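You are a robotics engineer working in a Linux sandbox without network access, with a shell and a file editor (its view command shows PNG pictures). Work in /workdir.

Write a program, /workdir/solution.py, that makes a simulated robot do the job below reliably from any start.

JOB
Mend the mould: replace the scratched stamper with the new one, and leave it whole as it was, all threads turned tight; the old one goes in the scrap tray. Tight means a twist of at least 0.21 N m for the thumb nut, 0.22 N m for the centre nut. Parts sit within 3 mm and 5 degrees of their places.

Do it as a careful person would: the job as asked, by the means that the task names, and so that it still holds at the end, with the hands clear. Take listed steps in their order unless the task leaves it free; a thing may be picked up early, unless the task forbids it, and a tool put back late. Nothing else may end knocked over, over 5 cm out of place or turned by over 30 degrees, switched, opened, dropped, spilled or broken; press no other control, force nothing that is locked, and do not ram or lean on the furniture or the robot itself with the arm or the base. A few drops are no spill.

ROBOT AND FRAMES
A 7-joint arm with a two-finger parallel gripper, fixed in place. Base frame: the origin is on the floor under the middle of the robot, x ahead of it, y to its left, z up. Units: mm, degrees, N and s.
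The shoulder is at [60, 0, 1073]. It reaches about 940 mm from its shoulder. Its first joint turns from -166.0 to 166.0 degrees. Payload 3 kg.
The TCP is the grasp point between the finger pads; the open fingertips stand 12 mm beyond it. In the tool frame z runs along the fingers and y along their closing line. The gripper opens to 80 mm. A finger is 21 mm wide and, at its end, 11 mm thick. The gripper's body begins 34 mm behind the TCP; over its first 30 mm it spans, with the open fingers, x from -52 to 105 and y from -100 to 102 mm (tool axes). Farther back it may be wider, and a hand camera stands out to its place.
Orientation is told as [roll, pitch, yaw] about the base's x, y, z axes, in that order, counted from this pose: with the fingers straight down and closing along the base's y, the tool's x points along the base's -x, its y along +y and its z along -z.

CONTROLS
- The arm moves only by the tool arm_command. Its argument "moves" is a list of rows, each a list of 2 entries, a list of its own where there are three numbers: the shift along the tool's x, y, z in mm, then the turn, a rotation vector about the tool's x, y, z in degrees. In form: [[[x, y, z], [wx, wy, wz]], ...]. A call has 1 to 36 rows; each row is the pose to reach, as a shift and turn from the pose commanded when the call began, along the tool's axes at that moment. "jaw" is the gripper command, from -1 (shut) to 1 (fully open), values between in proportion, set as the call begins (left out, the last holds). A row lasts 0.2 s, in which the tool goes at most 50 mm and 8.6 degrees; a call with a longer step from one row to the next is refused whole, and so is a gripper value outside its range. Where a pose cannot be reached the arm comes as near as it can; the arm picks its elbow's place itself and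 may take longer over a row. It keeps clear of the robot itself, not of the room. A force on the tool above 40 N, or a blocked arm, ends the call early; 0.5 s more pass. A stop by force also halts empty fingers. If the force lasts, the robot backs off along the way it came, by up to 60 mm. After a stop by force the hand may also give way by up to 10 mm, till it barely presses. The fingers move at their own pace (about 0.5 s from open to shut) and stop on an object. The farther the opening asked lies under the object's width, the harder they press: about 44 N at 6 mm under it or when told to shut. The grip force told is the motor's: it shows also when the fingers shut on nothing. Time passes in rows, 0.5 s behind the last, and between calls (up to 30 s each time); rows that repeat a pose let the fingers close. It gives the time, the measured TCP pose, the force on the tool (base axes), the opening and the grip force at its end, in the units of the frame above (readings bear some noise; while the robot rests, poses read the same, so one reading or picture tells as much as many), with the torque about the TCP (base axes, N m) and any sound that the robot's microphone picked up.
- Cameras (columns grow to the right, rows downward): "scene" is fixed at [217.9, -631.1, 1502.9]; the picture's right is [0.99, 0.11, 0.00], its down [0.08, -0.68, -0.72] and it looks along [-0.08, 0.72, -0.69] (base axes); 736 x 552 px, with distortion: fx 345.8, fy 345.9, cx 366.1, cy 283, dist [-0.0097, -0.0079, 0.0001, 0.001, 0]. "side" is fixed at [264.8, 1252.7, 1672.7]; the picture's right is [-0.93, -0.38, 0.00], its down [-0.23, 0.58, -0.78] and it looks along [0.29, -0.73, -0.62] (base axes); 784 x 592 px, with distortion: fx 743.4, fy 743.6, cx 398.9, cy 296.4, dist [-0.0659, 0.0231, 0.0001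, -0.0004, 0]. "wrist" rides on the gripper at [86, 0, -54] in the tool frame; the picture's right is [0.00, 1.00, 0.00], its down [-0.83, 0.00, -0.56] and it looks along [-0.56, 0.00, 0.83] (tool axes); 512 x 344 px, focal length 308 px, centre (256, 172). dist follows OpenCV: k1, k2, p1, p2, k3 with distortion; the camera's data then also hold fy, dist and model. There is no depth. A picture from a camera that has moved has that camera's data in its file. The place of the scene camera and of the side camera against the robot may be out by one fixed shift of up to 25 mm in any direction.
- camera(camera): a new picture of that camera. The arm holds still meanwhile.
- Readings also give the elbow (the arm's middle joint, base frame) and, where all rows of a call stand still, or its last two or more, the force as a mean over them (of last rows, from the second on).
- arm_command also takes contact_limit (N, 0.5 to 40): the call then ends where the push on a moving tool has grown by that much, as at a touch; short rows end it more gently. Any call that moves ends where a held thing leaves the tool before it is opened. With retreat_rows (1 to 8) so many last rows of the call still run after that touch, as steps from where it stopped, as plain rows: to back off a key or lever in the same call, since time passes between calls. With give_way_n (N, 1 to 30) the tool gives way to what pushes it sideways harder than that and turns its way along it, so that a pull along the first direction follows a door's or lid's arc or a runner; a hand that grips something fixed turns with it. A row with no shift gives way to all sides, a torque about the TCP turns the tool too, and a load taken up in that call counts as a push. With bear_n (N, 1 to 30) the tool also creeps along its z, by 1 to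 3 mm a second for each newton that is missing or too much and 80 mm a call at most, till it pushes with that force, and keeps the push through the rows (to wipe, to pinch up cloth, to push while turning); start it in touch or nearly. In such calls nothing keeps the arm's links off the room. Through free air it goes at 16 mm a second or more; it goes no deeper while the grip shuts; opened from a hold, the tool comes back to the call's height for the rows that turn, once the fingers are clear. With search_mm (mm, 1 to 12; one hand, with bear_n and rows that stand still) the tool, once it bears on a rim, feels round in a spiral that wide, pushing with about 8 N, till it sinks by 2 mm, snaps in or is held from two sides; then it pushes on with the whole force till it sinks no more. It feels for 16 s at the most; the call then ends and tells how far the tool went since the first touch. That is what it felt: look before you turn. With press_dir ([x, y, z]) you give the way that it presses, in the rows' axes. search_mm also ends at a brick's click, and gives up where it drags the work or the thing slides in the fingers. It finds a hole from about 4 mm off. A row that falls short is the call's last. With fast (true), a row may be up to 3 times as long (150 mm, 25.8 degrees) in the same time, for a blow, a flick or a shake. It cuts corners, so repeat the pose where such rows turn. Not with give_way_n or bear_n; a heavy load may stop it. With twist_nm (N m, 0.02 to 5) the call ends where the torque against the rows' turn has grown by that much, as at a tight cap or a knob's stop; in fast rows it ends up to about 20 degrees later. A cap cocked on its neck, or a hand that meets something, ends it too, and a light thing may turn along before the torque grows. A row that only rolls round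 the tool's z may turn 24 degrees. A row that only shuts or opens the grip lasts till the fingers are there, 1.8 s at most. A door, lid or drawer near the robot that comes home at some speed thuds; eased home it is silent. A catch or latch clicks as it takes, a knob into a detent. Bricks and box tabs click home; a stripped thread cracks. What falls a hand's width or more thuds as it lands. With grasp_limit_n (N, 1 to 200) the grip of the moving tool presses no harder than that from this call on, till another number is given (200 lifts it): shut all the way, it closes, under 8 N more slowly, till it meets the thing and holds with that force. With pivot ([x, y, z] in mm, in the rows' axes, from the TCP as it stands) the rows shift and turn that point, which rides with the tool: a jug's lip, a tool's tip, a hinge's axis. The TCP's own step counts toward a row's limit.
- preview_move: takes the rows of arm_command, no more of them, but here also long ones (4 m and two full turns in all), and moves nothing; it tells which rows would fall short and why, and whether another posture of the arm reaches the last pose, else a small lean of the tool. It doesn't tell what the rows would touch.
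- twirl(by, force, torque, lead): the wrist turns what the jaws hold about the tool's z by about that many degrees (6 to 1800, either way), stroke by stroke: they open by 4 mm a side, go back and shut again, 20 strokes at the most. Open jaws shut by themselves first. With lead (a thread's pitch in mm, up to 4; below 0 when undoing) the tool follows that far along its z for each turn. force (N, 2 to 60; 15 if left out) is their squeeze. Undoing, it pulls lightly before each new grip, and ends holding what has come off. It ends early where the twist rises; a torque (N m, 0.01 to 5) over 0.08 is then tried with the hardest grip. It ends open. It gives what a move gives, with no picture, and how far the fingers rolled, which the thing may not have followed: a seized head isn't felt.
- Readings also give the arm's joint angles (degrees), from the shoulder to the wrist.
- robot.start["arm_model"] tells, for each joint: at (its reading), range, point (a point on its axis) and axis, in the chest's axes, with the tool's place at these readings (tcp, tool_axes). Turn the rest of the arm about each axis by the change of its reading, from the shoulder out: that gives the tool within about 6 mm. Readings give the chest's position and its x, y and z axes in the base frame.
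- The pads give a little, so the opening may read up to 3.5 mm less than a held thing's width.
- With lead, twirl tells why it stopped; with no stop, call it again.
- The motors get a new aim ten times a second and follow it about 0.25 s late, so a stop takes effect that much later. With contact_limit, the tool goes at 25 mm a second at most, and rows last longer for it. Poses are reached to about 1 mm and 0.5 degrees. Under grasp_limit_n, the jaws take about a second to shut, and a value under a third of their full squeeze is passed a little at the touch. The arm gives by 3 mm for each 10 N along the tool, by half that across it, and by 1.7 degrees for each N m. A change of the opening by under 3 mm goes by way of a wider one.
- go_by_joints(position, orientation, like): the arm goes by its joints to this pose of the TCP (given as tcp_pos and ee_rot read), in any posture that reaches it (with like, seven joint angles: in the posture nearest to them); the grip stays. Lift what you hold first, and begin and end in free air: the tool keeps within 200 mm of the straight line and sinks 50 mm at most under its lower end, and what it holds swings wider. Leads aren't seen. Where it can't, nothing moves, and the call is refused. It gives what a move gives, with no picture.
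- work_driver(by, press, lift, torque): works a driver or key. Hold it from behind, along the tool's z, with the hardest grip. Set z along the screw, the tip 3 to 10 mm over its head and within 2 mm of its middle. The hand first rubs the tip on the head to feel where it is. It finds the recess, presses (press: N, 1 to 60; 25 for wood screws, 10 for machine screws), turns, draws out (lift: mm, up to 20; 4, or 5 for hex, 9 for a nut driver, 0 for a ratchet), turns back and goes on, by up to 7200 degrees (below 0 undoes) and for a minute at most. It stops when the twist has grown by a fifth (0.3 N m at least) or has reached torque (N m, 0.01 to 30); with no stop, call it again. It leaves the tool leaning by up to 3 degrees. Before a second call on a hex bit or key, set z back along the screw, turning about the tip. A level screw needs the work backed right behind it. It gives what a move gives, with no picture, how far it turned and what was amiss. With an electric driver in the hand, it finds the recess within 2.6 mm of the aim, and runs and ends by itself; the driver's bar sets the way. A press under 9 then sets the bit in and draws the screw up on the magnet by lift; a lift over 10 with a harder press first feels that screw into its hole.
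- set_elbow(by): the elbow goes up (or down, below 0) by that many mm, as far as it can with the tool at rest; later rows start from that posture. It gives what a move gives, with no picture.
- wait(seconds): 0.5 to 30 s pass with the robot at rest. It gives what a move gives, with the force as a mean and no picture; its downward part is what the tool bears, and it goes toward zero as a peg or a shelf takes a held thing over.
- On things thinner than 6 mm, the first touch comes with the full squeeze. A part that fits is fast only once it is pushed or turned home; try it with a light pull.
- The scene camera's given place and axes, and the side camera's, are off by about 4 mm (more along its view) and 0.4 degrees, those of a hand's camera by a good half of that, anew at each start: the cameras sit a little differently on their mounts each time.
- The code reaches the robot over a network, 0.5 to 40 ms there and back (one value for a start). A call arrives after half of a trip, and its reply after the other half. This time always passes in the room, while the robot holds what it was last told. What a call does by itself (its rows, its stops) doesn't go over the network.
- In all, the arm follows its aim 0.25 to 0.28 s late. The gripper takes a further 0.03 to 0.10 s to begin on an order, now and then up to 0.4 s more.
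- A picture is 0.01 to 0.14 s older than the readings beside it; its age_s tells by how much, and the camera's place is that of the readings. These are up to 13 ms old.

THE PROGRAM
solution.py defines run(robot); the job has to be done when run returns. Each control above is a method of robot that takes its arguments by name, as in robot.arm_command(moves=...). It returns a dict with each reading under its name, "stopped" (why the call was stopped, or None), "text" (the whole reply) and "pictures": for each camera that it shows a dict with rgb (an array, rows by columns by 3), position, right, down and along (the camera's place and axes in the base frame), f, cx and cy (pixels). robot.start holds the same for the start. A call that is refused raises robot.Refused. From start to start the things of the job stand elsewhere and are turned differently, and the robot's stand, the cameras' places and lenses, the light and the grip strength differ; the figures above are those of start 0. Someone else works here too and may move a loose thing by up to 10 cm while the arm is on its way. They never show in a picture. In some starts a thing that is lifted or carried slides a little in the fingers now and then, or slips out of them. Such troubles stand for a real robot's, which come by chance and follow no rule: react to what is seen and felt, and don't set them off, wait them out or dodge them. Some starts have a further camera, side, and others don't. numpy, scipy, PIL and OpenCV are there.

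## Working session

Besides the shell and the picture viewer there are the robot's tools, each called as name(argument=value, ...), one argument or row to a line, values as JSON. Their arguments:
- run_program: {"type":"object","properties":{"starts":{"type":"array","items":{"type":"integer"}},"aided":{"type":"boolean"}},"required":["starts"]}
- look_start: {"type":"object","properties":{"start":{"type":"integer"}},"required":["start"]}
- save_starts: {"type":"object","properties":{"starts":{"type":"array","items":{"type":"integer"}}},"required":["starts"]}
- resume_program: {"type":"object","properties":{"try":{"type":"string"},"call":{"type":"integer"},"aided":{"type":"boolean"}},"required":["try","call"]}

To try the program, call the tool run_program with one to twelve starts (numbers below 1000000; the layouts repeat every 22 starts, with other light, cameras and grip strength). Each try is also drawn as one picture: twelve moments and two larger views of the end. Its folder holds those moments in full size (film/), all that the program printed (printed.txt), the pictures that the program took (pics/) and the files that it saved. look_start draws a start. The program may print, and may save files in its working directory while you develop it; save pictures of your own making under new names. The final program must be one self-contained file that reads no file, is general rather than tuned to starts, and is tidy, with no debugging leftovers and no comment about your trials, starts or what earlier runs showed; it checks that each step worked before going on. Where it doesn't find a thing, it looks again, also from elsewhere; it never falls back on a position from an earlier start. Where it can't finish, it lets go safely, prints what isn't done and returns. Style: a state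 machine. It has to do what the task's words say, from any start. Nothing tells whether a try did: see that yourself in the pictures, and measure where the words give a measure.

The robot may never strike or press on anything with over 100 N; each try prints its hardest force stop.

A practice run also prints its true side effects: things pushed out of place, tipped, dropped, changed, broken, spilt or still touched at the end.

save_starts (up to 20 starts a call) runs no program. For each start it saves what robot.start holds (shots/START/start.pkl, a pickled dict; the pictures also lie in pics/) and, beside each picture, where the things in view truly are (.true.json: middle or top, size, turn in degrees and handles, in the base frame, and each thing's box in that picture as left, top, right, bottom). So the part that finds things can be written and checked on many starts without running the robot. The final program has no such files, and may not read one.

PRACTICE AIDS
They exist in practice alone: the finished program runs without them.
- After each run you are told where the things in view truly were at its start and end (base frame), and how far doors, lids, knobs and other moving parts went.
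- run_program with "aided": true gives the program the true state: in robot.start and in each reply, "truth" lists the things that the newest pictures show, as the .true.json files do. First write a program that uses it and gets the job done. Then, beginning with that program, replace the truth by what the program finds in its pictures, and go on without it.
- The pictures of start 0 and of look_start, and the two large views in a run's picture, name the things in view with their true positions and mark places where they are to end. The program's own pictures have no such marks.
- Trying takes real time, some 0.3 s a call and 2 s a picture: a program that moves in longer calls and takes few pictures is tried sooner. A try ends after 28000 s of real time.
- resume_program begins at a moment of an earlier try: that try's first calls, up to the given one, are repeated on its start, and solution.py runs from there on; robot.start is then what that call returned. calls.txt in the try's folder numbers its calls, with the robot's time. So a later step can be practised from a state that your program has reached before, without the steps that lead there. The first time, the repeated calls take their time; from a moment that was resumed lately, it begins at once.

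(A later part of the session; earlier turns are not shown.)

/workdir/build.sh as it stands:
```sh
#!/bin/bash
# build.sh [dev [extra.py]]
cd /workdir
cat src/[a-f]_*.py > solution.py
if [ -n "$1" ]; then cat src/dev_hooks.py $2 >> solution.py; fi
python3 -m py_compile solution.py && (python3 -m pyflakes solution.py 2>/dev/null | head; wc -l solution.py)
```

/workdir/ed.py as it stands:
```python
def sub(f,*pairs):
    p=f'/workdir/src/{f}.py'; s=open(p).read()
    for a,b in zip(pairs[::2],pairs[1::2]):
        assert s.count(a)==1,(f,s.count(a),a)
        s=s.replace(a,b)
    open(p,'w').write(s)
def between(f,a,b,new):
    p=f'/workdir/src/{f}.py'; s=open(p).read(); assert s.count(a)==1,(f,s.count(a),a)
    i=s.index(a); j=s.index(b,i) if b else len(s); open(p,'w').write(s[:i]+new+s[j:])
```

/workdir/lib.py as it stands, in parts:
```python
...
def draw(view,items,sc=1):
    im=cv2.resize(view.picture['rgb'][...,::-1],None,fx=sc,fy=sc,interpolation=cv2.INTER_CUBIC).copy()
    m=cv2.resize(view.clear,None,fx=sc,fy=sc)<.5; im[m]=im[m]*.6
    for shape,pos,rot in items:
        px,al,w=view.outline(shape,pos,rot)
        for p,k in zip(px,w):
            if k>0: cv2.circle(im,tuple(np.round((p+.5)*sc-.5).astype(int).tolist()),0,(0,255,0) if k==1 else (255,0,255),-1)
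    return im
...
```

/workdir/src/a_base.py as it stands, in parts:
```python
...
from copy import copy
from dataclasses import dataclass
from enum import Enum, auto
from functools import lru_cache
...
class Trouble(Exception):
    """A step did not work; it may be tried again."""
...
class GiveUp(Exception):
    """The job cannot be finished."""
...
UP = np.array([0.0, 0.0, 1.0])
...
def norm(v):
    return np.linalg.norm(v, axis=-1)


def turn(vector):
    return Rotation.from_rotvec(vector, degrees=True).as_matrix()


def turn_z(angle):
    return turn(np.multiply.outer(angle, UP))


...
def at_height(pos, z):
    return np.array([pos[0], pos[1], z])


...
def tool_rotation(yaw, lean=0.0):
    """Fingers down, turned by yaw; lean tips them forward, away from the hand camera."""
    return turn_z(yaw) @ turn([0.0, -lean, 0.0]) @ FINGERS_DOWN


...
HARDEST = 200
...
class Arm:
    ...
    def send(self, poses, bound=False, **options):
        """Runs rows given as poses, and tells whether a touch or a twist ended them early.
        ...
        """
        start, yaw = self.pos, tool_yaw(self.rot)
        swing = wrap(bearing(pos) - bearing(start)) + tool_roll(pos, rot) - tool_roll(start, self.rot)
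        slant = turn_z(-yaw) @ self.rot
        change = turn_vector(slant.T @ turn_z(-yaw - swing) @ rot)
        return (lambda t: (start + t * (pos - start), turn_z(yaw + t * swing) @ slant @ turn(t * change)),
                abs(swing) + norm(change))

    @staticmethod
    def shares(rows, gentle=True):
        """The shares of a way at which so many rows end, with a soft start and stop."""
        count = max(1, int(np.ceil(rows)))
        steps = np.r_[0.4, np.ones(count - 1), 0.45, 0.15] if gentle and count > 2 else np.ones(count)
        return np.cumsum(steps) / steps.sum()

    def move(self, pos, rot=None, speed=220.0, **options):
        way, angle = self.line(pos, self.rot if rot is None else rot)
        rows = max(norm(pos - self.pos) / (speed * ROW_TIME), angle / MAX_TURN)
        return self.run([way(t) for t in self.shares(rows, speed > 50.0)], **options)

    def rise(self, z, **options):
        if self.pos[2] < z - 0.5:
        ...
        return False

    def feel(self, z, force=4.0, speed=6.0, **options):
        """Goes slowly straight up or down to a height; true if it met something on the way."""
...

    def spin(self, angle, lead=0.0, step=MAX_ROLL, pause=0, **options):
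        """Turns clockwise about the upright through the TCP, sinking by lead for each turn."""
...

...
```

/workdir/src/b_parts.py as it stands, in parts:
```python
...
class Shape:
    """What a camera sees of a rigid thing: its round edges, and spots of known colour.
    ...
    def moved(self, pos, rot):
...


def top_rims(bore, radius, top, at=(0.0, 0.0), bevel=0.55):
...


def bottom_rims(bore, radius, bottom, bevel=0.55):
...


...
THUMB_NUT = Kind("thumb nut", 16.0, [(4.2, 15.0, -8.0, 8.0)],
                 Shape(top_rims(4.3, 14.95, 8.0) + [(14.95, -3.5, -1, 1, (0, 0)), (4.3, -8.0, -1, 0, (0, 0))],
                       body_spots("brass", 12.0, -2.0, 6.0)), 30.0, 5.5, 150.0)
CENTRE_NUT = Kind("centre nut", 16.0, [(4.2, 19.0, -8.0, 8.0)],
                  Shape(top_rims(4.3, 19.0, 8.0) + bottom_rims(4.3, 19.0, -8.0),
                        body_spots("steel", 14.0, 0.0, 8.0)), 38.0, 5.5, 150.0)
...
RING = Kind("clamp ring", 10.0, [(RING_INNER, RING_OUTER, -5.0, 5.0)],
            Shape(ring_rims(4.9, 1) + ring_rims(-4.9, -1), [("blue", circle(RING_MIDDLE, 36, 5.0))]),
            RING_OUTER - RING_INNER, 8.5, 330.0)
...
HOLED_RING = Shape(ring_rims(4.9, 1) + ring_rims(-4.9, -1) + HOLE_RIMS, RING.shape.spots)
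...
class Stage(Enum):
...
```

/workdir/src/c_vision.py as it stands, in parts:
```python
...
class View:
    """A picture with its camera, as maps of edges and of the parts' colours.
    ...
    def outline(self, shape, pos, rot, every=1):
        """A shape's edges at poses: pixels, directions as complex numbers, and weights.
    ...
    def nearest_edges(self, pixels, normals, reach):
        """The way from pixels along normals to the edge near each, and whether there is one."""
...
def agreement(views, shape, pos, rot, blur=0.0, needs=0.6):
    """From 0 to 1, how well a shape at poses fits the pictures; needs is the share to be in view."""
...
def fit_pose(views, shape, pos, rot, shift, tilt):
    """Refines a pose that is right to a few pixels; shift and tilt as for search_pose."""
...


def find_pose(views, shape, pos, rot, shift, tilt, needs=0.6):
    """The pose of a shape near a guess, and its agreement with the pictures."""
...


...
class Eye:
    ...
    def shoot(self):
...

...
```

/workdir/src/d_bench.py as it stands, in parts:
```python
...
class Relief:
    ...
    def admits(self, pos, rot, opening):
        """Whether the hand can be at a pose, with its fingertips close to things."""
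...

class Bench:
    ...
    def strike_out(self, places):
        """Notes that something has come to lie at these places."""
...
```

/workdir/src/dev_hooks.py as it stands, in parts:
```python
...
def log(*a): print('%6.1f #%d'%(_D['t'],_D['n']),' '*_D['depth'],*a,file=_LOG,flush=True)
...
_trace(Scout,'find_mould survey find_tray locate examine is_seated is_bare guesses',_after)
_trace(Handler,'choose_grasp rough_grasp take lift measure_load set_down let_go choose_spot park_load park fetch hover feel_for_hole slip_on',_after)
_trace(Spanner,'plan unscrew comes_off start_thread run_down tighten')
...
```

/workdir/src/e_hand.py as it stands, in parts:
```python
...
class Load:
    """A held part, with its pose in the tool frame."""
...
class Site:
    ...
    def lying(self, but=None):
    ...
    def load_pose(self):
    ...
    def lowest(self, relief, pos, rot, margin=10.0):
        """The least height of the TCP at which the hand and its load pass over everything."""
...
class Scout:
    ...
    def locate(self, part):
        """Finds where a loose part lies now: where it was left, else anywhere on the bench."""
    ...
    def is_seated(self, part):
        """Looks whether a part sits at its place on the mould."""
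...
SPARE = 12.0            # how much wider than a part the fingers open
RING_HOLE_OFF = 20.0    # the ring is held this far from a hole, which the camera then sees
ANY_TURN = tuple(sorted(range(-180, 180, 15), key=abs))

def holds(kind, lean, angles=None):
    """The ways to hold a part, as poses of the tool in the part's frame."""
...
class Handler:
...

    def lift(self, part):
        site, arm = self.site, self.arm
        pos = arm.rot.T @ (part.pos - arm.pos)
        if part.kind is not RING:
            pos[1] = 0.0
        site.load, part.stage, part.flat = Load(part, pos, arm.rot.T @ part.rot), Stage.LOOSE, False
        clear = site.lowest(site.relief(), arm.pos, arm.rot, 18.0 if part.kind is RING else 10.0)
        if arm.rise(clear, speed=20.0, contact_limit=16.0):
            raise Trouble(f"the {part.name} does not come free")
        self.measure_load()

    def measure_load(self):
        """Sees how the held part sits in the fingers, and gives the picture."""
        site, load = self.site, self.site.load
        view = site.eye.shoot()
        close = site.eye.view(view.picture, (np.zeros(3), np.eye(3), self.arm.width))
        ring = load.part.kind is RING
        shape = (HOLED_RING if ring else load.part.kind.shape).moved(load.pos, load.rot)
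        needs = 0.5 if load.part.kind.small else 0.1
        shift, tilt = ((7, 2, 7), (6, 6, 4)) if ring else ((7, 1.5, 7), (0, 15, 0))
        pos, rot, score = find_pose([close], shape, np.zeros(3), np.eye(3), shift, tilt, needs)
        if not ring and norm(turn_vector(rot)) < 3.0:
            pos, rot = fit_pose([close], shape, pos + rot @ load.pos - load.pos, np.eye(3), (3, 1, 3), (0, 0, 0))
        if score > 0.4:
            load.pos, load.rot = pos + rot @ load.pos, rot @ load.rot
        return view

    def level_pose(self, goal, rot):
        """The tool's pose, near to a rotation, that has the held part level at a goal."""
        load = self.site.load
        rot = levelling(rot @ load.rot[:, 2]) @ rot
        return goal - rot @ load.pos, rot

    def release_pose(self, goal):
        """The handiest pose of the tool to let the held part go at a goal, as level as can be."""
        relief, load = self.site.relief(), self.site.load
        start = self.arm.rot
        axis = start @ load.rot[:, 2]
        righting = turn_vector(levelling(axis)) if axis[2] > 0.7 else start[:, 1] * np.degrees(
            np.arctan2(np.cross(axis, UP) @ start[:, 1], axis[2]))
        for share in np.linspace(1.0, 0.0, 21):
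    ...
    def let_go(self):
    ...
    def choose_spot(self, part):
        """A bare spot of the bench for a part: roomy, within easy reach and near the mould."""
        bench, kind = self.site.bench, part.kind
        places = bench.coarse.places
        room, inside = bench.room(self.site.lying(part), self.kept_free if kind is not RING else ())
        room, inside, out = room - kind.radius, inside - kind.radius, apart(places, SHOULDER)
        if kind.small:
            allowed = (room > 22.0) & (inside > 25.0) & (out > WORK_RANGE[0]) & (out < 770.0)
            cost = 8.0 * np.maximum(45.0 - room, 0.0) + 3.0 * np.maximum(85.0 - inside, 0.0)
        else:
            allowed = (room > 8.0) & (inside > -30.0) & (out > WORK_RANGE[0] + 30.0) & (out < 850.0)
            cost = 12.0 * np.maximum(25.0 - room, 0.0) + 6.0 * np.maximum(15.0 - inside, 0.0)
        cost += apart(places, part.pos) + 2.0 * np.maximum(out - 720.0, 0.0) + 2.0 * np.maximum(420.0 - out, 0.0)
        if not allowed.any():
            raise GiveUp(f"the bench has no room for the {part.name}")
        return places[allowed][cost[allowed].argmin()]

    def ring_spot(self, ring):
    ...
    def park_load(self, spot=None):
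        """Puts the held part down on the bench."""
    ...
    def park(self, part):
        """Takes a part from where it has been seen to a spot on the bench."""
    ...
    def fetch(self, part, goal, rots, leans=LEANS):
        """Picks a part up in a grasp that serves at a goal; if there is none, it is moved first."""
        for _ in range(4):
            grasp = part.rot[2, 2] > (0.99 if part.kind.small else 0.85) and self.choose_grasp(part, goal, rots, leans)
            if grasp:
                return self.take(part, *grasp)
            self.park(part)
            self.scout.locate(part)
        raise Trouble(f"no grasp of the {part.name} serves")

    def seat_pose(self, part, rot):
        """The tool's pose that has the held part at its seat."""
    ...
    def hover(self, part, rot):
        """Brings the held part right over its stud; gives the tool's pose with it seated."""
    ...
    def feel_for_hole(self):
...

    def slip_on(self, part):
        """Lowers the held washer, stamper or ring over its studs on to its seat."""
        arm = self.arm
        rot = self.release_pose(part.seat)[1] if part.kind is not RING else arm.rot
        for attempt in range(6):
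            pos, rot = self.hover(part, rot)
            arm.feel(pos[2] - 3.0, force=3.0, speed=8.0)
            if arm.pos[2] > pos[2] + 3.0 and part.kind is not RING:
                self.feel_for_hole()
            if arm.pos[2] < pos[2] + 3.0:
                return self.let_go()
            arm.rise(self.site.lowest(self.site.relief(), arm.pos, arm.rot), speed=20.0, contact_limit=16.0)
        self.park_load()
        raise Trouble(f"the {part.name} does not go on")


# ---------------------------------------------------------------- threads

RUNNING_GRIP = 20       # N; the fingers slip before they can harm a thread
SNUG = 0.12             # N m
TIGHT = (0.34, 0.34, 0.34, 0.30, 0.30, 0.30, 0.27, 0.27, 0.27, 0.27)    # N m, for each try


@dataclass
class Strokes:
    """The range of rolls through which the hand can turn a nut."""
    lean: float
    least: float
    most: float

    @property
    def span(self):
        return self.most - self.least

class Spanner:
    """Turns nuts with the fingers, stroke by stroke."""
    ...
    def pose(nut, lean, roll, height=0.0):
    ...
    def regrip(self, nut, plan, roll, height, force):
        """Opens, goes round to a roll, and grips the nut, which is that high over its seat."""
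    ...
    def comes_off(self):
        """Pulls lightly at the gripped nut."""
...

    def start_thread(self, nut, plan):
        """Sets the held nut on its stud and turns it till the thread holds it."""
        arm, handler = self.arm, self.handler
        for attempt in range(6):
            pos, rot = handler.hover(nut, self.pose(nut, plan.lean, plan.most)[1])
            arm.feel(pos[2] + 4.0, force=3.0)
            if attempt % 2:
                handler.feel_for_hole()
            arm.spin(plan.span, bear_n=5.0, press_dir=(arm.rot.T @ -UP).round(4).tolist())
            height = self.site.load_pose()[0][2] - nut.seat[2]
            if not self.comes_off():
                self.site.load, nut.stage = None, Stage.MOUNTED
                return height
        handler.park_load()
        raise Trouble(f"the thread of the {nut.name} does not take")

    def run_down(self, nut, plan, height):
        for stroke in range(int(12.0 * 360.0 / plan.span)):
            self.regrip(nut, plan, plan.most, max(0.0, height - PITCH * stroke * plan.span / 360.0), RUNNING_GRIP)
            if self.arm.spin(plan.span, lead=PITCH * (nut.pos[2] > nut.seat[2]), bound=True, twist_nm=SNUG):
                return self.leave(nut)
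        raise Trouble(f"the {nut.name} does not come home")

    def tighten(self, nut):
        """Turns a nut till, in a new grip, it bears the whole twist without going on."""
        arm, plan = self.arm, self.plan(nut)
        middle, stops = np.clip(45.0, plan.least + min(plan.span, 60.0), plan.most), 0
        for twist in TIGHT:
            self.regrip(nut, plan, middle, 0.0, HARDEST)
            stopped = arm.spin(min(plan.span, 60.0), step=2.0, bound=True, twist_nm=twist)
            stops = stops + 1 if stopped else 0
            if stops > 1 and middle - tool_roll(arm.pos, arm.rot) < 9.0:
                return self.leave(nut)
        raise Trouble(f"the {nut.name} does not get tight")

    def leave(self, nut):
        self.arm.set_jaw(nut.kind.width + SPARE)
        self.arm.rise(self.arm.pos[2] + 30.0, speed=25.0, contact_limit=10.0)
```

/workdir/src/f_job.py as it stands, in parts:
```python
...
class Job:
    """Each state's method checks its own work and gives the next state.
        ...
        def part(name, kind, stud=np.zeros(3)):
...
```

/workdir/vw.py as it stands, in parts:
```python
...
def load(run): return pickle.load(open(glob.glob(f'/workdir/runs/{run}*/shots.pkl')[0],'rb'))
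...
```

```bash
cd /workdir && cat mos.py && grep -n "shot" runs/019_start6/log.txt | awk '$3=="#703"||$3=="#707"||$3=="#697"||$2=="#703"||$2=="#707"||$2=="#697"' ; grep -A1 -B1 "#703 .*fit" runs/019_start6/log.txt | cut -c1-200; sed -n 1,60p lib.py
```

```text
import cv2,numpy as np,glob,sys
# mos.py run idx,idx,.. cols scale [crop x0 y0 x1 y1]
run=sorted(glob.glob('runs/*'))[-1] if sys.argv[1]=='-' else glob.glob(f'runs/{sys.argv[1]}*')[0]
fs=sorted(glob.glob(run+'/pics/*wrist.png'),key=lambda f:int(f.split('/')[-1].split('_')[0]))
idx=eval(sys.argv[2]); cols=int(sys.argv[3]); sc=float(sys.argv[4])
ims=[]
for i in idx:
    im=cv2.imread(fs[i])
    if len(sys.argv)>5: x0,y0,x1,y1=map(int,sys.argv[5:9]); im=im[y0:y1,x0:x1]
    im=cv2.resize(im,None,fx=sc,fy=sc,interpolation=cv2.INTER_CUBIC if sc>1 else cv2.INTER_AREA)
    cv2.putText(im,f'{i%len(fs)}',(4,16),0,0.55,(0,255,255),1); ims.append(im)
while len(ims)%cols: ims.append(ims[0]*0)
cv2.imwrite('/tmp/a.png',np.vstack([np.hstack(ims[r:r+cols]) for r in range(0,len(ims),cols)])); print(len(fs))
1240:1241.0 #697    shot 92
1254:1250.7 #703       shot 93
1263:1255.1 #707      shot 94
1250.7 #703       shot 93
1250.7 #703       fit [-7.5  1.9 10.2] tilt 13.5 score 0.76
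1250.7 #703      < measure_load _ thumb nut 1 in hand [-2.   1.9 18.6] tilt 13.5 yaw -44.3 ERR [-0.1  8.  -7. ] true tilt 0 yaw -15.0
import glob,pickle,types,sys,time
src=''.join(open(f).read() for f in sorted(glob.glob('/workdir/src/[a-f]_*.py')))
exec(compile(src,'sol','exec'),globals())
from vw import load,mosaic,label
from ortho import truth
np.set_printoptions(precision=2,suppress=True,linewidth=220)
def fake_eye(s):
    st=pickle.load(open(f'/workdir/shots/{s}/start.pkl','rb')); r=types.SimpleNamespace(start=st); return Eye(r,Arm(r))
def draw(view,items,sc=1):
    im=cv2.resize(view.picture['rgb'][...,::-1],None,fx=sc,fy=sc,interpolation=cv2.INTER_CUBIC).copy()
    m=cv2.resize(view.clear,None,fx=sc,fy=sc)<.5; im[m]=im[m]*.6
    for shape,pos,rot in items:
        px,al,w=view.outline(shape,pos,rot)
        for p,k in zip(px,w):
            if k>0: cv2.circle(im,tuple(np.round((p+.5)*sc-.5).astype(int).tolist()),0,(0,255,0) if k==1 else (255,0,255),-1)
    return im
def cal_eye(s):
    import os
    eye=fake_eye(s); f=f'/tmp/eye{s}.pkl'
    if not os.path.exists(f):
        S=load(f'017_start{s}'); th=truth(s); C=at_height(th['centre nut']['centre'],780); yaw=th['centre nut']['yaw']+90
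        eye.calibrate([eye.view(x['pic'],(x['p'],x['R'],x['w'])) for x in S[:7]],C,turn_z(yaw)); pickle.dump((eye.offset,eye.axes),open(f,'wb'))
    eye.offset,eye.axes=pickle.load(open(f,'rb')); return eye
KIND={'thumb nut':THUMB_NUT,'thick washer':WASHER,'centre nut':CENTRE_NUT,'stamper':STAMPER,'scratched stamper':STAMPER,'clamp ring':RING}
```

```bash
cd /workdir && cat >> lib.py <<'E'
def rview(run,i):
    """view i of a dev run, and its truth"""
    d=sorted(glob.glob(f'/workdir/runs/{run}*'))[-1]; M=pickle.load(open(d+'/meta.pkl','rb'))[i]
    fs=sorted(glob.glob(d+'/pics/*wrist.png'),key=lambda f:int(f.split('/')[-1].split('_')[0]))
    n=len(pickle.load(open(d+'/meta.pkl','rb'))); f=fs[len(fs)-n+i]
    pic=dict(M['pic'],rgb=cv2.imread(f)[...,::-1].copy()); off,ax,bench=M['eye']
    return View(pic,bench,M['p']+M['R']@off,M['R']@ax,(M['p'],M['R'],M['w'])),M['truth']
E
cat > t7.py <<'E'
from lib import *
ims=[]
for i in (93,94):
    v,T=rview('019_start6',i); p,R,w=v.hand
    t=min([t for t in T if t['name']=='thumb nut'],key=lambda t:norm(np.array(t['centre'])-p)); c=np.array(t['centre']); print(t,R.T@(c-p))
    r=np.eye(3) if i==93 else R@tool_rotation(75,20).T
    print(agreement([v],THUMB_NUT.shape,c,r,0,.5))
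    ims.append(draw(v,[(THUMB_NUT.shape,c,r)],3)[450:1032,400:1136])
cv2.imwrite('/tmp/a.png',np.hstack(ims))
E
python3 t7.py
```

```text
{'name': 'thumb nut', 'centre': [614.0, 386.0, 776.0], 'size': [30.0, 30.0, 16.0], 'yaw': -15.0, 'tilt': 0, 'foot_top_z': [768.0, 784.0]} [ 2.86 -0.27  9.37]
0.443659905619305
{'name': 'thumb nut', 'centre': [675.0, 542.0, 833.0], 'size': [30.0, 30.0, 16.0], 'yaw': 12.0, 'tilt': 14, 'foot_top_z': [822.0, 845.0]} [3.24 0.03 9.86]
0.8131561760681041
```

View /tmp/a.png

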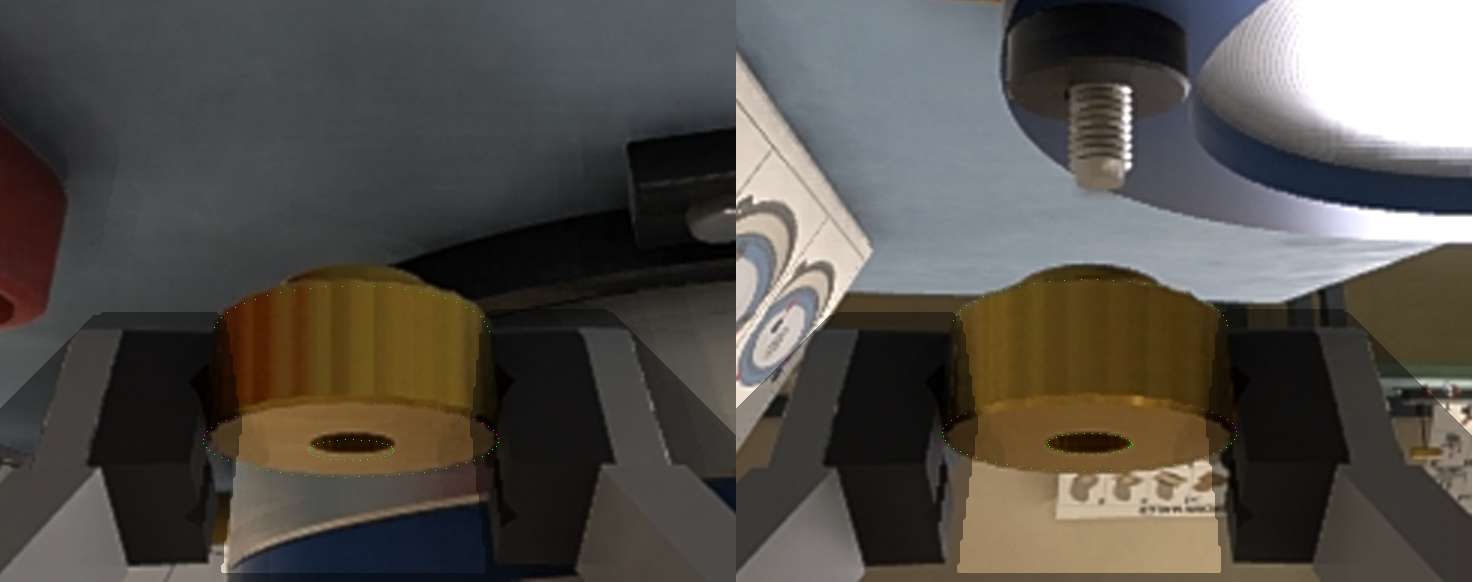

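```bash
cd /workdir && cat ed.py && python3 - <<'E'
import pickle
st=pickle.load(open('shots/0/start.pkl','rb')); print([k for k in st])
E
grep -m3 -i "mean" runs/019_start6/calls.txt; head -c 600 runs/019_start6/calls.txt; grep -rh "mean force\|mean_force" runs/00*/printed.txt | head -3; grep -n "mean" runs/01[0-7]*/solution.py | grep -i force | head -3
```

```text
def sub(f,*pairs):
    p=f'/workdir/src/{f}.py'; s=open(p).read()
    for a,b in zip(pairs[::2],pairs[1::2]):
        assert s.count(a)==1,(f,s.count(a),a)
        s=s.replace(a,b)
    open(p,'w').write(s)
def between(f,a,b,new):
    p=f'/workdir/src/{f}.py'; s=open(p).read(); assert s.count(a)==1,(f,s.count(a),a)
    i=s.index(a); j=s.index(b,i) if b else len(s); open(p,'w').write(s[:i]+new+s[j:])
['stopped', 'text', 'time', 'tcp_pos', 'ee_rot', 'force', 'ft_torque', 'gripper_width', 'finger_force', 'joint angles', 'elbow', 'chest position', 'chest axes', 'pictures']
1 5.7 s arm_command
2 5.8 s camera
3 8.5 s arm_command
4 8.5 s camera
5 11.7 s arm_command
6 11.7 s camera
7 14.1 s arm_command
8 14.1 s camera
9 18.9 s arm_command
10 18.9 s camera
11 21.5 s arm_command
12 21.5 s camera
13 23.9 s arm_command
14 23.9 s camera
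15 27.7 s arm_command
16 27.7 s camera
17 39.3 s arm_command
18 39.3 s camera
19 43.9 s arm_command
20 43.9 s camera
21 48.8 s arm_command
22 48.8 s camera
23 52.8 s arm_command
24 52.8 s camera
25 55.6 s arm_command
26 55.6 s camera
27 58.5 s arm_command
28 58.6 s camera
29 60.0 s arm_command
30 64.2 s arm_command
31 66.1 s arm_command
3runs/010_start0/solution.py:31:        (not getattr(s,'quiet',0) or r['stopped']) and log(tag,'t',r['time'],r['tcp_pos'],r['ee_rot'],'F',r['force'],'T',r['ft_torque'],'w',r['gripper_width'],r['finger_force'],'|',' / '.join(l for l in r['text'].split('\n') if not l.startswith(SKIP)).replace('mean force:','m').replace("the force on the tool changed by as much as was asked; the commanded pose now lies on the row's line, as far along as the tool got",'CONTACT'))
runs/011_start0/solution.py:31:        (not getattr(s,'quiet',0) or r['stopped']) and log(tag,'t',r['time'],r['tcp_pos'],r['ee_rot'],'F',r['force'],'T',r['ft_torque'],'w',r['gripper_width'],r['finger_force'],'|',' / '.join(l for l in r['text'].split('\n') if not l.startswith(SKIP)).replace('mean force:','m').replace("the force on the tool changed by as much as was asked; the commanded pose now lies on the row's line, as far along as the tool got",'CONTACT'))
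runs/012_start0/solution.py:31:        (not getattr(s,'quiet',0) or r['stopped']) and log(tag,'t',r['time'],r['tcp_pos'],r['ee_rot'],'F',r['force'],'T',r['ft_torque'],'w',r['gripper_width'],r['finger_force'],'|',' / '.join(l for l in r['text'].split('\n') if not l.startswith(SKIP)).replace('mean force:','m').replace("the force on the tool changed by as much as was asked; the commanded pose now lies on the row's line, as far along as the tool got",'CONTACT'))
```

```bash
cd /workdir && cat > t8.py <<'E'
from lib import *
# collar radius and in-hand fits
for rc in (8,8.5,9,9.5,10):
    sh=Shape(top_rims(4.3, 14.95, 8.0) + [(14.95, -3.5, -1, 1, (0, 0)), (rc,-7.6,-1,1,(0,0)), (4.3, -8.0, -1, 0, (0, 0))],THUMB_NUT.shape.spots)
    v,T=rview('019_start6',94); p,R,w=v.hand
    c=p+R@[3.3,0,9.6]; r=R@tool_rotation(75,20).T
    c,r=fit_pose([v],THUMB_NUT.shape,c,r,(2,2,2),(0,0,0))
    col=Shape([(rc,-7.6,-1,1,(0,0))],[]); px,al,wt=v.outline(col,c,r); n=np.stack([-al.imag,al.real],1); off,ok=v.nearest_edges(px,n,3)
    top=(px[:,1]<np.percentile(px[:,1],30)); print(rc,R.T@(c-p),off[top].round(1))
E
python3 t8.py
```

```text
8 [ 3.56 -0.15  9.62] [1.3 1.1 1.1 1.  0.9 1.2 1.2 1.3 1.4 1.3 1.1 1.1 1.  1.1]
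8.5 [ 3.56 -0.15  9.62] [0.3 0.2 0.2 0.3 0.2 0.5 0.6 0.6 0.7 0.5 0.4 0.4 0.3 0.3]
9 [ 3.56 -0.15  9.62] [-0.7 -0.6 -0.6 -0.5 -0.5 -0.2 -0.1 -0.   0.  -0.1 -0.3 -0.4 -0.5 -0.6 -1. ]
9.5 [ 3.56 -0.15  9.62] [-1.9 -1.4 -1.3 -1.2 -1.1 -0.9 -0.8 -0.7 -0.6 -0.8 -1.  -1.1 -1.2 -1.6 -2. ]
10 [ 3.56 -0.15  9.62] [-2.9 -2.3 -2.1 -2.  -1.9 -1.6 -1.4 -1.4 -1.3 -1.4 -1.7 -1.9 -2.1 -2.4 -3. ]
```

```bash
cd /workdir && grep -h " m \| m\[" runs/012_start0/printed.txt | head -3 | cut -c1-250; python3 - <<'E'
from ed import *
sub('b_parts','''[(14.95, -3.5, -1, 1, (0, 0)), (4.3, -8.0, -1, 0, (0, 0))],
                       body_spots''','''bottom_rims(4.3, 14.95, -4.0)[:1]
                       + [(radius, -8.0, -1, 0, (0, 0)) for radius in (4.3, 8.7)],
                       body_spots''')
sub('a_base','from dataclasses import dataclass\n','from dataclasses import dataclass, replace\n',
'''    @staticmethod
    def jaw(width):''','''    def loads(self):
        """The force on the resting tool, and the torque about the upright."""
        self.send([(self.pos, self.rot)] * 3, bound=True)
        return np.array(self.reading.get("mean force", self.reading["force"])), self.reading["ft_torque"][2]

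    @staticmethod
    def jaw(width):''')
between('e_hand','    def lift(self, part):','    def level_pose(','''    def lift(self, part):
        site, arm = self.site, self.arm
        pos = arm.rot.T @ (part.pos - arm.pos)
        if part.kind is not RING:
            pos[1] = 0.0
        site.load, part.stage, part.flat = Load(part, pos, arm.rot.T @ part.rot), Stage.LOOSE, False
        if not self.draw_up():
            raise Trouble(f"the {part.name} does not come free")
        self.measure_load()

    def draw_up(self):
        """Raises the held part clear of everything, easing it where it binds."""
        site, arm = self.site, self.arm
        ring = site.load.part.kind is RING
        clear = site.lowest(site.relief(), arm.pos, arm.rot, 14.0 if ring else 10.0)
        if ring:
            self.ease(level=False)
            arm.rise(arm.pos[2] + 5.0, speed=10.0, contact_limit=16.0)
            self.ease()
        for _ in range(10):
            if not arm.rise(clear, speed=10.0 if ring else 20.0, contact_limit=5.0 if ring else 8.0):
                return True
            self.ease()
        return False

    def ease(self, level=True):
        """Gives way to what presses the held part sideways, and levels the ring, which droops."""
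        site, arm = self.site, self.arm
        if level and site.load.part.kind is RING:
            self.measure_load()
            arm.move(*self.level_pose(site.load_pose()[0], arm.rot), speed=10.0, bound=True)
        for _ in range(3):
            force, twist = arm.loads()
            if norm(force[:2]) < 0.8 and abs(twist) < 0.08:
                break
            arm.move(arm.pos + GIVE * at_height(force, 0.0), turn_z(GIVE_TURN * twist) @ arm.rot, bound=True)

    def measure_load(self):
        """Sees how the held part sits in the fingers, and gives the picture.

        One picture tells little along the line of sight, so a mere slide is preferred to a turn.
        """
        site, load = self.site, self.site.load
        view = site.eye.shoot()
        close = [site.eye.view(view.picture, (np.zeros(3), np.eye(3), self.arm.width))]
        if load.part.kind is RING:
            pos, rot, score = find_pose(close, HOLED_RING.moved(load.pos, load.rot), np.zeros(3), np.eye(3),
                                        (7, 2, 7), (6, 6, 4), 0.1)
        else:
            shape, needs = load.part.kind.shape.moved(load.pos, load.rot), 0.5 if load.part.kind.small else 0.1
            pos, rot, score = find_pose(close, shape, np.zeros(3), np.eye(3), (2, 0.6, 6), (0, 0, 0), needs)
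            if score < 0.8:
                turned = find_pose(close, shape, np.zeros(3), np.eye(3), (6, 0.6, 6), (0, 20, 0), needs)
                if turned[2] > score + 0.12:
                    pos, rot, score = turned
        if score > 0.4:
            load.pos, load.rot = pos + rot @ load.pos, rot @ load.rot
        return view

''')
sub('e_hand','ANY_TURN = tuple(','GIVE, GIVE_TURN = 0.2, 2.5    # the hand yields by so many mm for each N, and degrees for each N m\nANY_TURN = tuple(',
'''        if not allowed.any():
            raise GiveUp(f"the bench has no room for the {part.name}")
        return places[allowed][cost[allowed].argmin()]
''','''        mounted = [replace(other, pos=other.seat, rot=bench.rot) for other in self.site.parts]
        relief = bench.relief(self.site.lying(part) + mounted)
        for spot in places[allowed][cost[allowed].argsort()[:3000:3]]:
            middle = spot + kind.height / 2 * UP
            if not kind.small or sum(relief.admits(middle + pos, rot, kind.width + SPARE + 4.0)
                                     for pos, rot in holds(kind, 0.0)) >= 6:
                return spot
        raise GiveUp(f"the bench has no room for the {part.name}")
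''',
'3.0 * np.maximum(85.0 - inside, 0.0)','5.0 * np.maximum(85.0 - inside, 0.0)',
'''            self.park(part)
            self.scout.locate(part)
''','''            self.site.bench.strike_out(part.pos)
            self.park(part)
            self.scout.locate(part)
''')
between('e_hand','    def slip_on(self, part):','# ---------------------------------------------------------------- threads','''    def slip_on(self, part):
        """Lowers the held washer, stamper or ring over its studs on to its seat."""
        arm = self.arm
        rot = self.release_pose(part.seat)[1] if part.kind is not RING else arm.rot
        for attempt in range(5):
            pos, rot = self.hover(part, rot)
            if self.slide_down(part, pos[2]):
                return self.let_go()
            if not self.draw_up():
                raise Trouble(f"the {part.name} is stuck")
        self.park_load()
        raise Trouble(f"the {part.name} does not go on")

    def slide_down(self, part, home):
        """Feels down to the height at which the held part is seated; true if it gets there."""
        arm, stalls = self.arm, 0
        for _ in range(8):
            before = arm.pos[2]
            arm.feel(home - 3.0, force=4.0, speed=8.0)
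            if arm.pos[2] < home + 2.5:
                return True
            stalls = stalls + 1 if before - arm.pos[2] < 1.5 else 0
            if stalls > 1:
                break
            if stalls and part.kind is not RING:
                self.feel_for_hole()
            else:
                self.ease()
                home = self.seat_pose(part, arm.rot)[0][2]
        return False


''')
sub('e_hand','TIGHT = (0.34, 0.34, 0.34, 0.30, 0.30, 0.30, 0.27, 0.27, 0.27, 0.27)    # N m, for each try','TIGHT = (0.32, 0.32, 0.30, 0.28, 0.26)  # N m, for each new grip')
between('e_hand','    def start_thread(','    def run_down(','''    def start_thread(self, nut, plan):
        """Sets the held nut on its stud and turns it till the thread holds it."""
        arm, handler = self.arm, self.handler
        for attempt in range(6):
            pos, rot = handler.hover(nut, self.pose(nut, plan.lean, plan.most)[1])
            if not arm.feel(pos[2] + 2.0, force=3.0):
                continue
            if attempt % 2:
                handler.feel_for_hole()
            arm.spin(plan.span, bear_n=5.0, press_dir=(arm.rot.T @ -UP).round(4).tolist())
            height = self.site.load_pose()[0][2] - nut.seat[2]
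            if not self.comes_off():
                self.site.load, nut.stage = None, Stage.MOUNTED
                return height
        handler.park_load()
        raise Trouble(f"the thread of the {nut.name} does not take")

''')
between('e_hand','    def tighten(self, nut):','    def leave(','''    def tighten(self, nut):
        """Turns a nut on by small steps till it bears the whole twist of the resting hand."""
        arm, plan = self.arm, self.plan(nut)
        span = min(plan.span, 90.0)
        for twist in TIGHT:
            self.regrip(nut, plan, np.clip(60.0, plan.least + span, plan.most), 0.0, HARDEST)
            for _ in range(int(span / 5.0)):
                arm.spin(5.0, step=2.5, bound=True)
                if arm.reading["ft_torque"][2] > twist and arm.loads()[1] > twist - 0.02:
                    return self.leave(nut)
        raise Trouble(f"the {nut.name} does not get tight")

''')
sub('dev_hooks',"lift measure_load set_down","lift draw_up ease slide_down measure_load set_down","'F',r['force'],","'F',r.get('mean force',r['force']),'m'*('mean force' in r),")
E
cat > dev2.py <<'E'

_lr=Job.lift_ring
def _cycles(self):
    if not getattr(self,'cyc',0):
        self.cyc=1
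        for k in range(4):
            try:
                r=self.ring; log('CYCLE',k)
                self.handler.fetch(r,r.seat,[self.site.bench.rot]); self.handler.slip_on(r)
                log('CYCLE seated',self.scout.is_seated(r)); r.pos,r.rot,r.stage=r.seat,self.site.bench.rot,Stage.MOUNTED
            except Trouble as e: log('CYCLE fail',e); raise
    return _lr(self)
Job.lift_ring=_cycles
_tg=Spanner.tighten
def _tg2(self,nut):
    _tg(self,nut)
    if nut.kind is CENTRE_NUT or nut.name.endswith('1'):
        arm,plan=self.arm,self.plan(nut); self.regrip(nut,plan,np.clip(0,plan.least,plan.most-40),0.,HARDEST); T=[]
        for k in range(10): arm.spin(-2.5,step=2.5,bound=True); T.append(arm.reading['ft_torque'][2])
        log('BREAK',nut.name,T); _tg(self,nut)
Spanner.tighten=_tg2
E
./build.sh dev dev2.py
```

```text
1969 solution.py
```

run_program(
  starts=[6,4,0,9,21,13],
  aided=true,
)

```text
start 6: the program ran to its end; ended at 932 s after 553 calls; force stops 0; side effects: none; picture: runs/020_start6/film.png
truly, at the start (base frame, mm): stamper middle [496.0, 336.0, 746.0], turned 138.0 degrees; clamp ring middle [568.0, 550.0, 786.0], turned -90.0 degrees; thick washer middle [672.0, 550.0, 795.0], turned -90.0 degrees; thick washer middle [516.0, 640.0, 795.0], turned -90.0 degrees; thick washer middle [516.0, 460.0, 795.0], turned -90.0 degrees; thumb nut middle [672.0, 550.0, 807.0], turned -90.0 degrees; thumb nut middle [516.0, 640.0, 807.0], turned -90.0 degrees; thumb nut middle [516.0, 460.0, 807.0], turned -90.0 degrees; centre nut middle [568.0, 550.0, 801.0], turned -90.0 degrees; scratched stamper middle [568.0, 550.0, 786.0], turned -90.0 degrees; scrap tray top [770.0, 285.0, 744.0], turned -90.0 degrees
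truly, at the end (base frame, mm): stamper middle [496.0, 336.0, 746.0], turned 138.0 degrees; clamp ring middle [535.0, 99.0, 745.0], turned -180.0 degrees; thick washer middle [624.0, 318.0, 744.0], turned -90.0 degrees; thick washer middle [716.0, 38.0, 744.0], turned -135.0 degrees; thick washer middle [772.0, 122.0, 744.0], turned -120.0 degrees; thumb nut middle [612.0, 250.0, 748.0], turned 16.0 degrees; thumb nut middle [720.0, 107.0, 748.0], turned 49.0 degrees; thumb nut middle [781.0, 63.0, 748.0], turned 123.0 degrees; centre nut middle [568.0, 550.0, 808.0], turned -13.0 degrees; scratched stamper middle [568.0, 550.0, 786.0], turned -90.0 degrees; scrap tray top [770.0, 285.0, 744.0], turned -90.0 degrees; leaflet middle [832.0, 757.0, 873.0], turned -83.0 degrees; scrap tray middle [770.0, 285.0, 751.0], turned -90.0 degrees
Not done from UNSCREW_CENTRE_NUT on: the bench has no room for the centre nut.
  The thumb nut 1 is lying on the bench.
  The thumb nut 2 is lying on the bench.
  The thumb nut 3 is lying on the bench.
  The washer 1 is lying on the bench.
  The washer 2 is lying on the bench.
  The washer 3 is lying on the bench.
  The clamp ring is lying on the bench.
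  The centre nut is not at its place.
  The scratched stamper is still on the mould.
  The new stamper is lying on the bench.

start 4: the program ran to its end; ended at 3213 s after 2035 calls; force stops 0; side effects: none; picture: runs/020_start4/film.png
truly, at the start (base frame, mm): stamper middle [432.0, 129.0, 746.0], turned -24.0 degrees; clamp ring middle [518.0, 400.0, 786.0], turned -90.0 degrees; thick washer middle [622.0, 400.0, 795.0], turned -90.0 degrees; thick washer middle [466.0, 490.0, 795.0], turned -90.0 degrees; thick washer middle [466.0, 310.0, 795.0], turned -90.0 degrees; thumb nut middle [622.0, 400.0, 807.0], turned -90.0 degrees; thumb nut middle [466.0, 490.0, 807.0], turned -90.0 degrees; thumb nut middle [466.0, 310.0, 807.0], turned -90.0 degrees; centre nut middle [518.0, 400.0, 801.0], turned -90.0 degrees; scratched stamper middle [518.0, 400.0, 786.0], turned -90.0 degrees; scrap tray top [720.0, 135.0, 744.0], turned -90.0 degrees
truly, at the end (base frame, mm): stamper middle [518.0, 400.0, 786.0], turned -9.0 degrees; clamp ring middle [518.0, 400.0, 786.0], turned -90.0 degrees; thick washer middle [622.0, 399.0, 795.0], turned -75.0 degrees; thick washer middle [466.0, 490.0, 795.0], turned -90.0 degrees; thick washer middle [467.0, 310.0, 795.0], turned -62.0 degrees; thumb nut middle [622.0, 400.0, 807.0], turned -176.0 degrees; thumb nut middle [466.0, 490.0, 807.0], turned -69.0 degrees; thumb nut middle [466.0, 309.0, 807.0], turned 79.0 degrees; centre nut middle [518.0, 400.0, 801.0], turned -129.0 degrees; scratched stamper middle [718.0, 137.0, 750.0], turned -120.0 degrees; scrap tray top [720.0, 135.0, 744.0], turned -90.0 degrees; scrap tray middle [720.0, 135.0, 751.0], turned -90.0 degrees; leaflet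 middle [799.0, 519.0, 873.0], turned -97.0 degrees
UNSCREW_THUMB_NUTS: the part has slipped out of the fingers
SCREW_ON_THUMB_NUTS: the part has slipped out of the fingers
SCREW_ON_THUMB_NUTS: the thread of the thumb nut 3 does not take
SCREW_ON_THUMB_NUTS: the thread of the thumb nut 3 does not take
SCREW_ON_THUMB_NUTS: the thread of the thumb nut 3 does not take
SCREW_ON_THUMB_NUTS: the thread of the thumb nut 3 does not take
SCREW_ON_THUMB_NUTS: the part has slipped out of the fingers
SCREW_ON_THUMB_NUTS: the thread of the thumb nut 3 does not take
SCREW_ON_THUMB_NUTS: the part has slipped out of the fingers
SCREW_ON_THUMB_NUTS: the thread of the thumb nut 3 does not take
SCREW_ON_THUMB_NUTS: the thread of the thumb nut 3 does not take
SCREW_ON_THUMB_NUTS: the thread of the thumb nut 3 does not take
SCREW_ON_THUMB_NUTS: the thread of the thumb nut 3 does not take
SCREW_ON_THUMB_NUTS: the thread of the thumb nut 3 does not take
SCREW_ON_THUMB_NUTS: the thread of the thumb nut 3 does not take
SCREW_ON_THUMB_NUTS: the thread of the thumb nut 3 does not take
SCREW_ON_THUMB_NUTS: the thread of the thumb nut 3 does not take
SCREW_ON_THUMB_NUTS: the thread of the thumb nut 3 does not take
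SCREW_ON_THUMB_NUTS: the thread of the thumb nut 3 does not take
SCREW_ON_THUMB_NUTS: the thread of the thumb nut 3 does not take
SCREW_ON_THUMB_NUTS: the thread of the thumb nut 3 does not take
SCREW_ON_THUMB_NUTS: the thread of the thumb nut 3 does not take
SCREW_ON_THUMB_NUTS: the thread of the thumb nut 3 does not take
SCREW_ON_THUMB_NUTS: the thread of the thumb nut 3 does not take
SCREW_ON_THUMB_NUTS: the thread of the thumb nut 3 does not take
SCREW_ON_THUMB_NUTS: the thread of the thumb nut 3 does not take
SCREW_ON_THUMB_NUTS: the thumb nut 3 does not come home
Not done from SCREW_ON_THUMB_NUTS on: the thumb nut 3 does not come home.
  The thumb nut 1 is at its place.
  The thumb nut 2 is at its place.
  The thumb nut 3 is still on the mould.
  The washer 1 is at its place.
  The washer 2 is at its place.
  The washer 3 is at its place.
  The clamp ring is at its place.
  The centre nut is turned tight.
  The scratched stamper is in the scrap tray.
  The new stamper is at its place.

start 0: the program ran to its end; ended at 1538 s after 959 calls; force stops 0; side effects: none; picture: runs/020_start0/film.png
truly, at the start (base frame, mm): stamper middle [544.0, 71.0, 746.0], turned -151.0 degrees; clamp ring middle [618.0, 400.0, 786.0], turned -90.0 degrees; thick washer middle [722.0, 400.0, 795.0], turned -90.0 degrees; thick washer middle [566.0, 490.0, 795.0], turned -90.0 degrees; thick washer middle [566.0, 310.0, 795.0], turned -90.0 degrees; thumb nut middle [722.0, 400.0, 807.0], turned -90.0 degrees; thumb nut middle [566.0, 490.0, 807.0], turned -90.0 degrees; thumb nut middle [566.0, 310.0, 807.0], turned -90.0 degrees; centre nut middle [618.0, 400.0, 801.0], turned -90.0 degrees; scratched stamper middle [618.0, 400.0, 786.0], turned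 -90.0 degrees; scrap tray top [820.0, 135.0, 744.0], turned -90.0 degrees
truly, at the end (base frame, mm): stamper middle [618.0, 399.0, 786.0], turned -136.0 degrees; clamp ring middle [618.0, 400.0, 786.0], turned -90.0 degrees; thick washer middle [722.0, 400.0, 795.0], turned -105.0 degrees; thick washer middle [567.0, 490.0, 795.0], turned -90.0 degrees; thick washer middle [566.0, 310.0, 795.0], turned -90.0 degrees; thumb nut middle [722.0, 400.0, 807.0], turned -168.0 degrees; thumb nut middle [566.0, 490.0, 807.0], turned -87.0 degrees; thumb nut middle [566.0, 310.0, 807.0], turned 3.0 degrees; centre nut middle [618.0, 400.0, 801.0], turned -139.0 degrees; scratched stamper middle [821.0, 135.0, 750.0], turned -105.0 degrees; scrap tray top [820.0, 135.0, 744.0], turned -90.0 degrees; scrap tray middle [820.0, 135.0, 751.0], turned -90.0 degrees; leaflet middle [957.0, 559.0, 873.0], turned -86.0 degrees
SCREW_ON_THUMB_NUTS: the part has slipped out of the fingers
The mould is mended.

start 9: the program ran to its end; ended at 63 s after 30 calls; force stops 0; side effects: none; picture: runs/020_start9/film.png
truly, at the start (base frame, mm): stamper middle [380.0, 264.0, 746.0], turned 171.0 degrees; clamp ring middle [468.0, 550.0, 786.0], turned -90.0 degrees; thick washer middle [572.0, 550.0, 795.0], turned -90.0 degrees; thick washer middle [416.0, 640.0, 795.0], turned -90.0 degrees; thick washer middle [416.0, 460.0, 795.0], turned -90.0 degrees; thumb nut middle [572.0, 550.0, 807.0], turned -90.0 degrees; thumb nut middle [416.0, 640.0, 807.0], turned -90.0 degrees; thumb nut middle [416.0, 460.0, 807.0], turned -90.0 degrees; centre nut middle [468.0, 550.0, 801.0], turned -90.0 degrees; scratched stamper middle [468.0, 550.0, 786.0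], turned -90.0 degrees; scrap tray top [670.0, 285.0, 744.0], turned -90.0 degrees; scrap tray middle [670.0, 285.0, 751.0], turned -90.0 degrees
truly, at the end (base frame, mm): stamper middle [380.0, 264.0, 746.0], turned 171.0 degrees; clamp ring middle [468.0, 550.0, 786.0], turned -90.0 degrees; thick washer middle [572.0, 550.0, 795.0], turned -90.0 degrees; thick washer middle [416.0, 640.0, 795.0], turned -90.0 degrees; thick washer middle [416.0, 460.0, 795.0], turned -90.0 degrees; thumb nut middle [572.0, 550.0, 807.0], turned -90.0 degrees; thumb nut middle [416.0, 640.0, 807.0], turned -90.0 degrees; thumb nut middle [416.0, 460.0, 807.0], turned -90.0 degrees; centre nut middle [468.0, 550.0, 801.0], turned -90.0 degrees; scratched stamper middle [468.0, 550.0, 786.0], turned -90.0 degrees; scrap tray top [670.0, 285.0, 744.0], turned -90.0 degrees; scrap tray middle [670.0, 285.0, 751.0], turned -90.0 degrees
Not done from SURVEY on: the bench has no room for the clamp ring.
  The thumb nut 1 is still on the mould.
  The thumb nut 2 is still on the mould.
  The thumb nut 3 is still on the mould.
  The washer 1 is still on the mould.
  The washer 2 is still on the mould.
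  The washer 3 is still on the mould.
  The clamp ring is still on the mould.
  The centre nut is still on the mould.
  The scratched stamper is still on the mould.
  The new stamper is lying on the bench.

start 21: the program ran to its end; ended at 502 s after 335 calls; force stops 0; side effects: none; picture: runs/020_start21/film.png
truly, at the start (base frame, mm): stamper middle [616.0, 39.0, 746.0], turned 167.0 degrees; clamp ring middle [668.0, 350.0, 786.0], turned -90.0 degrees; thick washer middle [772.0, 350.0, 795.0], turned -90.0 degrees; thick washer middle [616.0, 440.0, 795.0], turned -90.0 degrees; thick washer middle [616.0, 260.0, 795.0], turned -90.0 degrees; thumb nut middle [772.0, 350.0, 807.0], turned -90.0 degrees; thumb nut middle [616.0, 440.0, 807.0], turned -90.0 degrees; thumb nut middle [616.0, 260.0, 807.0], turned -90.0 degrees; centre nut middle [668.0, 350.0, 801.0], turned -90.0 degrees; scratched stamper middle [668.0, 350.0, 786.0], turned -90.0 degrees; scrap tray top [870.0, 85.0, 744.0], turned -90.0 degrees
truly, at the end (base frame, mm): stamper middle [616.0, 39.0, 746.0], turned 167.0 degrees; clamp ring middle [668.0, 350.0, 786.0], turned -90.0 degrees; thick washer middle [772.0, 350.0, 795.0], turned -90.0 degrees; thick washer middle [616.0, 440.0, 795.0], turned -90.0 degrees; thick washer middle [616.0, 260.0, 795.0], turned -90.0 degrees; thumb nut middle [704.0, 162.0, 748.0], turned 63.0 degrees; thumb nut middle [596.0, 174.0, 748.0], turned 155.0 degrees; thumb nut middle [616.0, 260.0, 807.0], turned -90.0 degrees; centre nut middle [668.0, 350.0, 801.0], turned -90.0 degrees; scratched stamper middle [668.0, 350.0, 786.0], turned -90.0 degrees; scrap tray top [870.0, 85.0, 744.0], turned -90.0 degrees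; scrap tray middle [870.0, 85.0, 751.0], turned -90.0 degrees
UNSCREW_THUMB_NUTS: the fingers met something on their way down
UNSCREW_THUMB_NUTS: the fingers met something on their way down
UNSCREW_THUMB_NUTS: the fingers met something on their way down
UNSCREW_THUMB_NUTS: the fingers met something on their way down
UNSCREW_THUMB_NUTS: the fingers met something on their way down
UNSCREW_THUMB_NUTS: the fingers met something on their way down
UNSCREW_THUMB_NUTS: the fingers met something on their way down
UNSCREW_THUMB_NUTS: the fingers met something on their way down
UNSCREW_THUMB_NUTS: the fingers met something on their way down
UNSCREW_THUMB_NUTS: the fingers met something on their way down
UNSCREW_THUMB_NUTS: the fingers met something on their way down
UNSCREW_THUMB_NUTS: the fingers met something on their way down
UNSCREW_THUMB_NUTS: the fingers met something on their way down
UNSCREW_THUMB_NUTS: the fingers met something on their way down
UNSCREW_THUMB_NUTS: the fingers met something on their way down
UNSCREW_THUMB_NUTS: the fingers met something on their way down
UNSCREW_THUMB_NUTS: the fingers met something on their way down
UNSCREW_THUMB_NUTS: the fingers met something on their way down
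UNSCREW_THUMB_NUTS: the fingers met something on their way down
UNSCREW_THUMB_NUTS: the fingers met something on their way down
UNSCREW_THUMB_NUTS: the fingers met something on their way down
UNSCREW_THUMB_NUTS: the fingers met something on their way down
UNSCREW_THUMB_NUTS: the fingers met something on their way down
UNSCREW_THUMB_NUTS: the fingers met something on their way down
UNSCREW_THUMB_NUTS: the fingers met something on their way down
UNSCREW_THUMB_NUTS: the fingers met something on their way down
Not done from UNSCREW_THUMB_NUTS on: the fingers met something on their way down.
  The thumb nut 1 is lying on the bench.
  The thumb nut 2 is not at its place.
  The thumb nut 3 is still on the mould.
  The washer 1 is still on the mould.
  The washer 2 is still on the mould.
  The washer 3 is still on the mould.
  The clamp ring is still on the mould.
  The centre nut is still on the mould.
  The scratched stamper is still on the mould.
  The new stamper is lying on the bench.

start 13: the program ran to its end; ended at 1887 s after 1353 calls; force stops 1, the hardest at 46 N; side effects: none; picture: runs/020_start13/film.png
truly, at the start (base frame, mm): stamper middle [569.0, 157.0, 746.0], turned 103.0 degrees; clamp ring middle [618.0, 400.0, 786.0], turned -90.0 degrees; thick washer middle [722.0, 400.0, 795.0], turned -90.0 degrees; thick washer middle [566.0, 490.0, 795.0], turned -90.0 degrees; thick washer middle [566.0, 310.0, 795.0], turned -90.0 degrees; thumb nut middle [722.0, 400.0, 807.0], turned -90.0 degrees; thumb nut middle [566.0, 490.0, 807.0], turned -90.0 degrees; thumb nut middle [566.0, 310.0, 807.0], turned -90.0 degrees; centre nut middle [618.0, 400.0, 801.0], turned -90.0 degrees; scratched stamper middle [618.0, 400.0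, 786.0], turned -90.0 degrees; scrap tray top [820.0, 135.0, 744.0], turned -90.0 degrees
truly, at the end (base frame, mm): stamper middle [618.0, 400.0, 786.0], turned 103.0 degrees; clamp ring middle [618.0, 401.0, 786.0], turned -90.0 degrees; thick washer middle [722.0, 401.0, 795.0], turned -135.0 degrees; thick washer middle [565.0, 490.0, 795.0], turned -105.0 degrees; thick washer middle [566.0, 310.0, 795.0], turned -105.0 degrees; thumb nut middle [722.0, 400.0, 807.0], turned -76.0 degrees; thumb nut middle [566.0, 490.0, 807.0], turned -43.0 degrees; thumb nut middle [566.0, 310.0, 807.0], turned -76.0 degrees; centre nut middle [618.0, 400.0, 801.0], turned -53.0 degrees; scratched stamper middle [820.0, 133.0, 750.0], turned -90.0 degrees; scrap tray top [820.0, 135.0, 744.0], turned -90.0 degrees; scrap tray middle [820.0, 135.0, 751.0], turned -90.0 degrees; leaflet middle [967.0, 528.0, 873.0], turned -80.0 degrees
FIT_RING: the part has slipped out of the fingers
The mould is mended.
```

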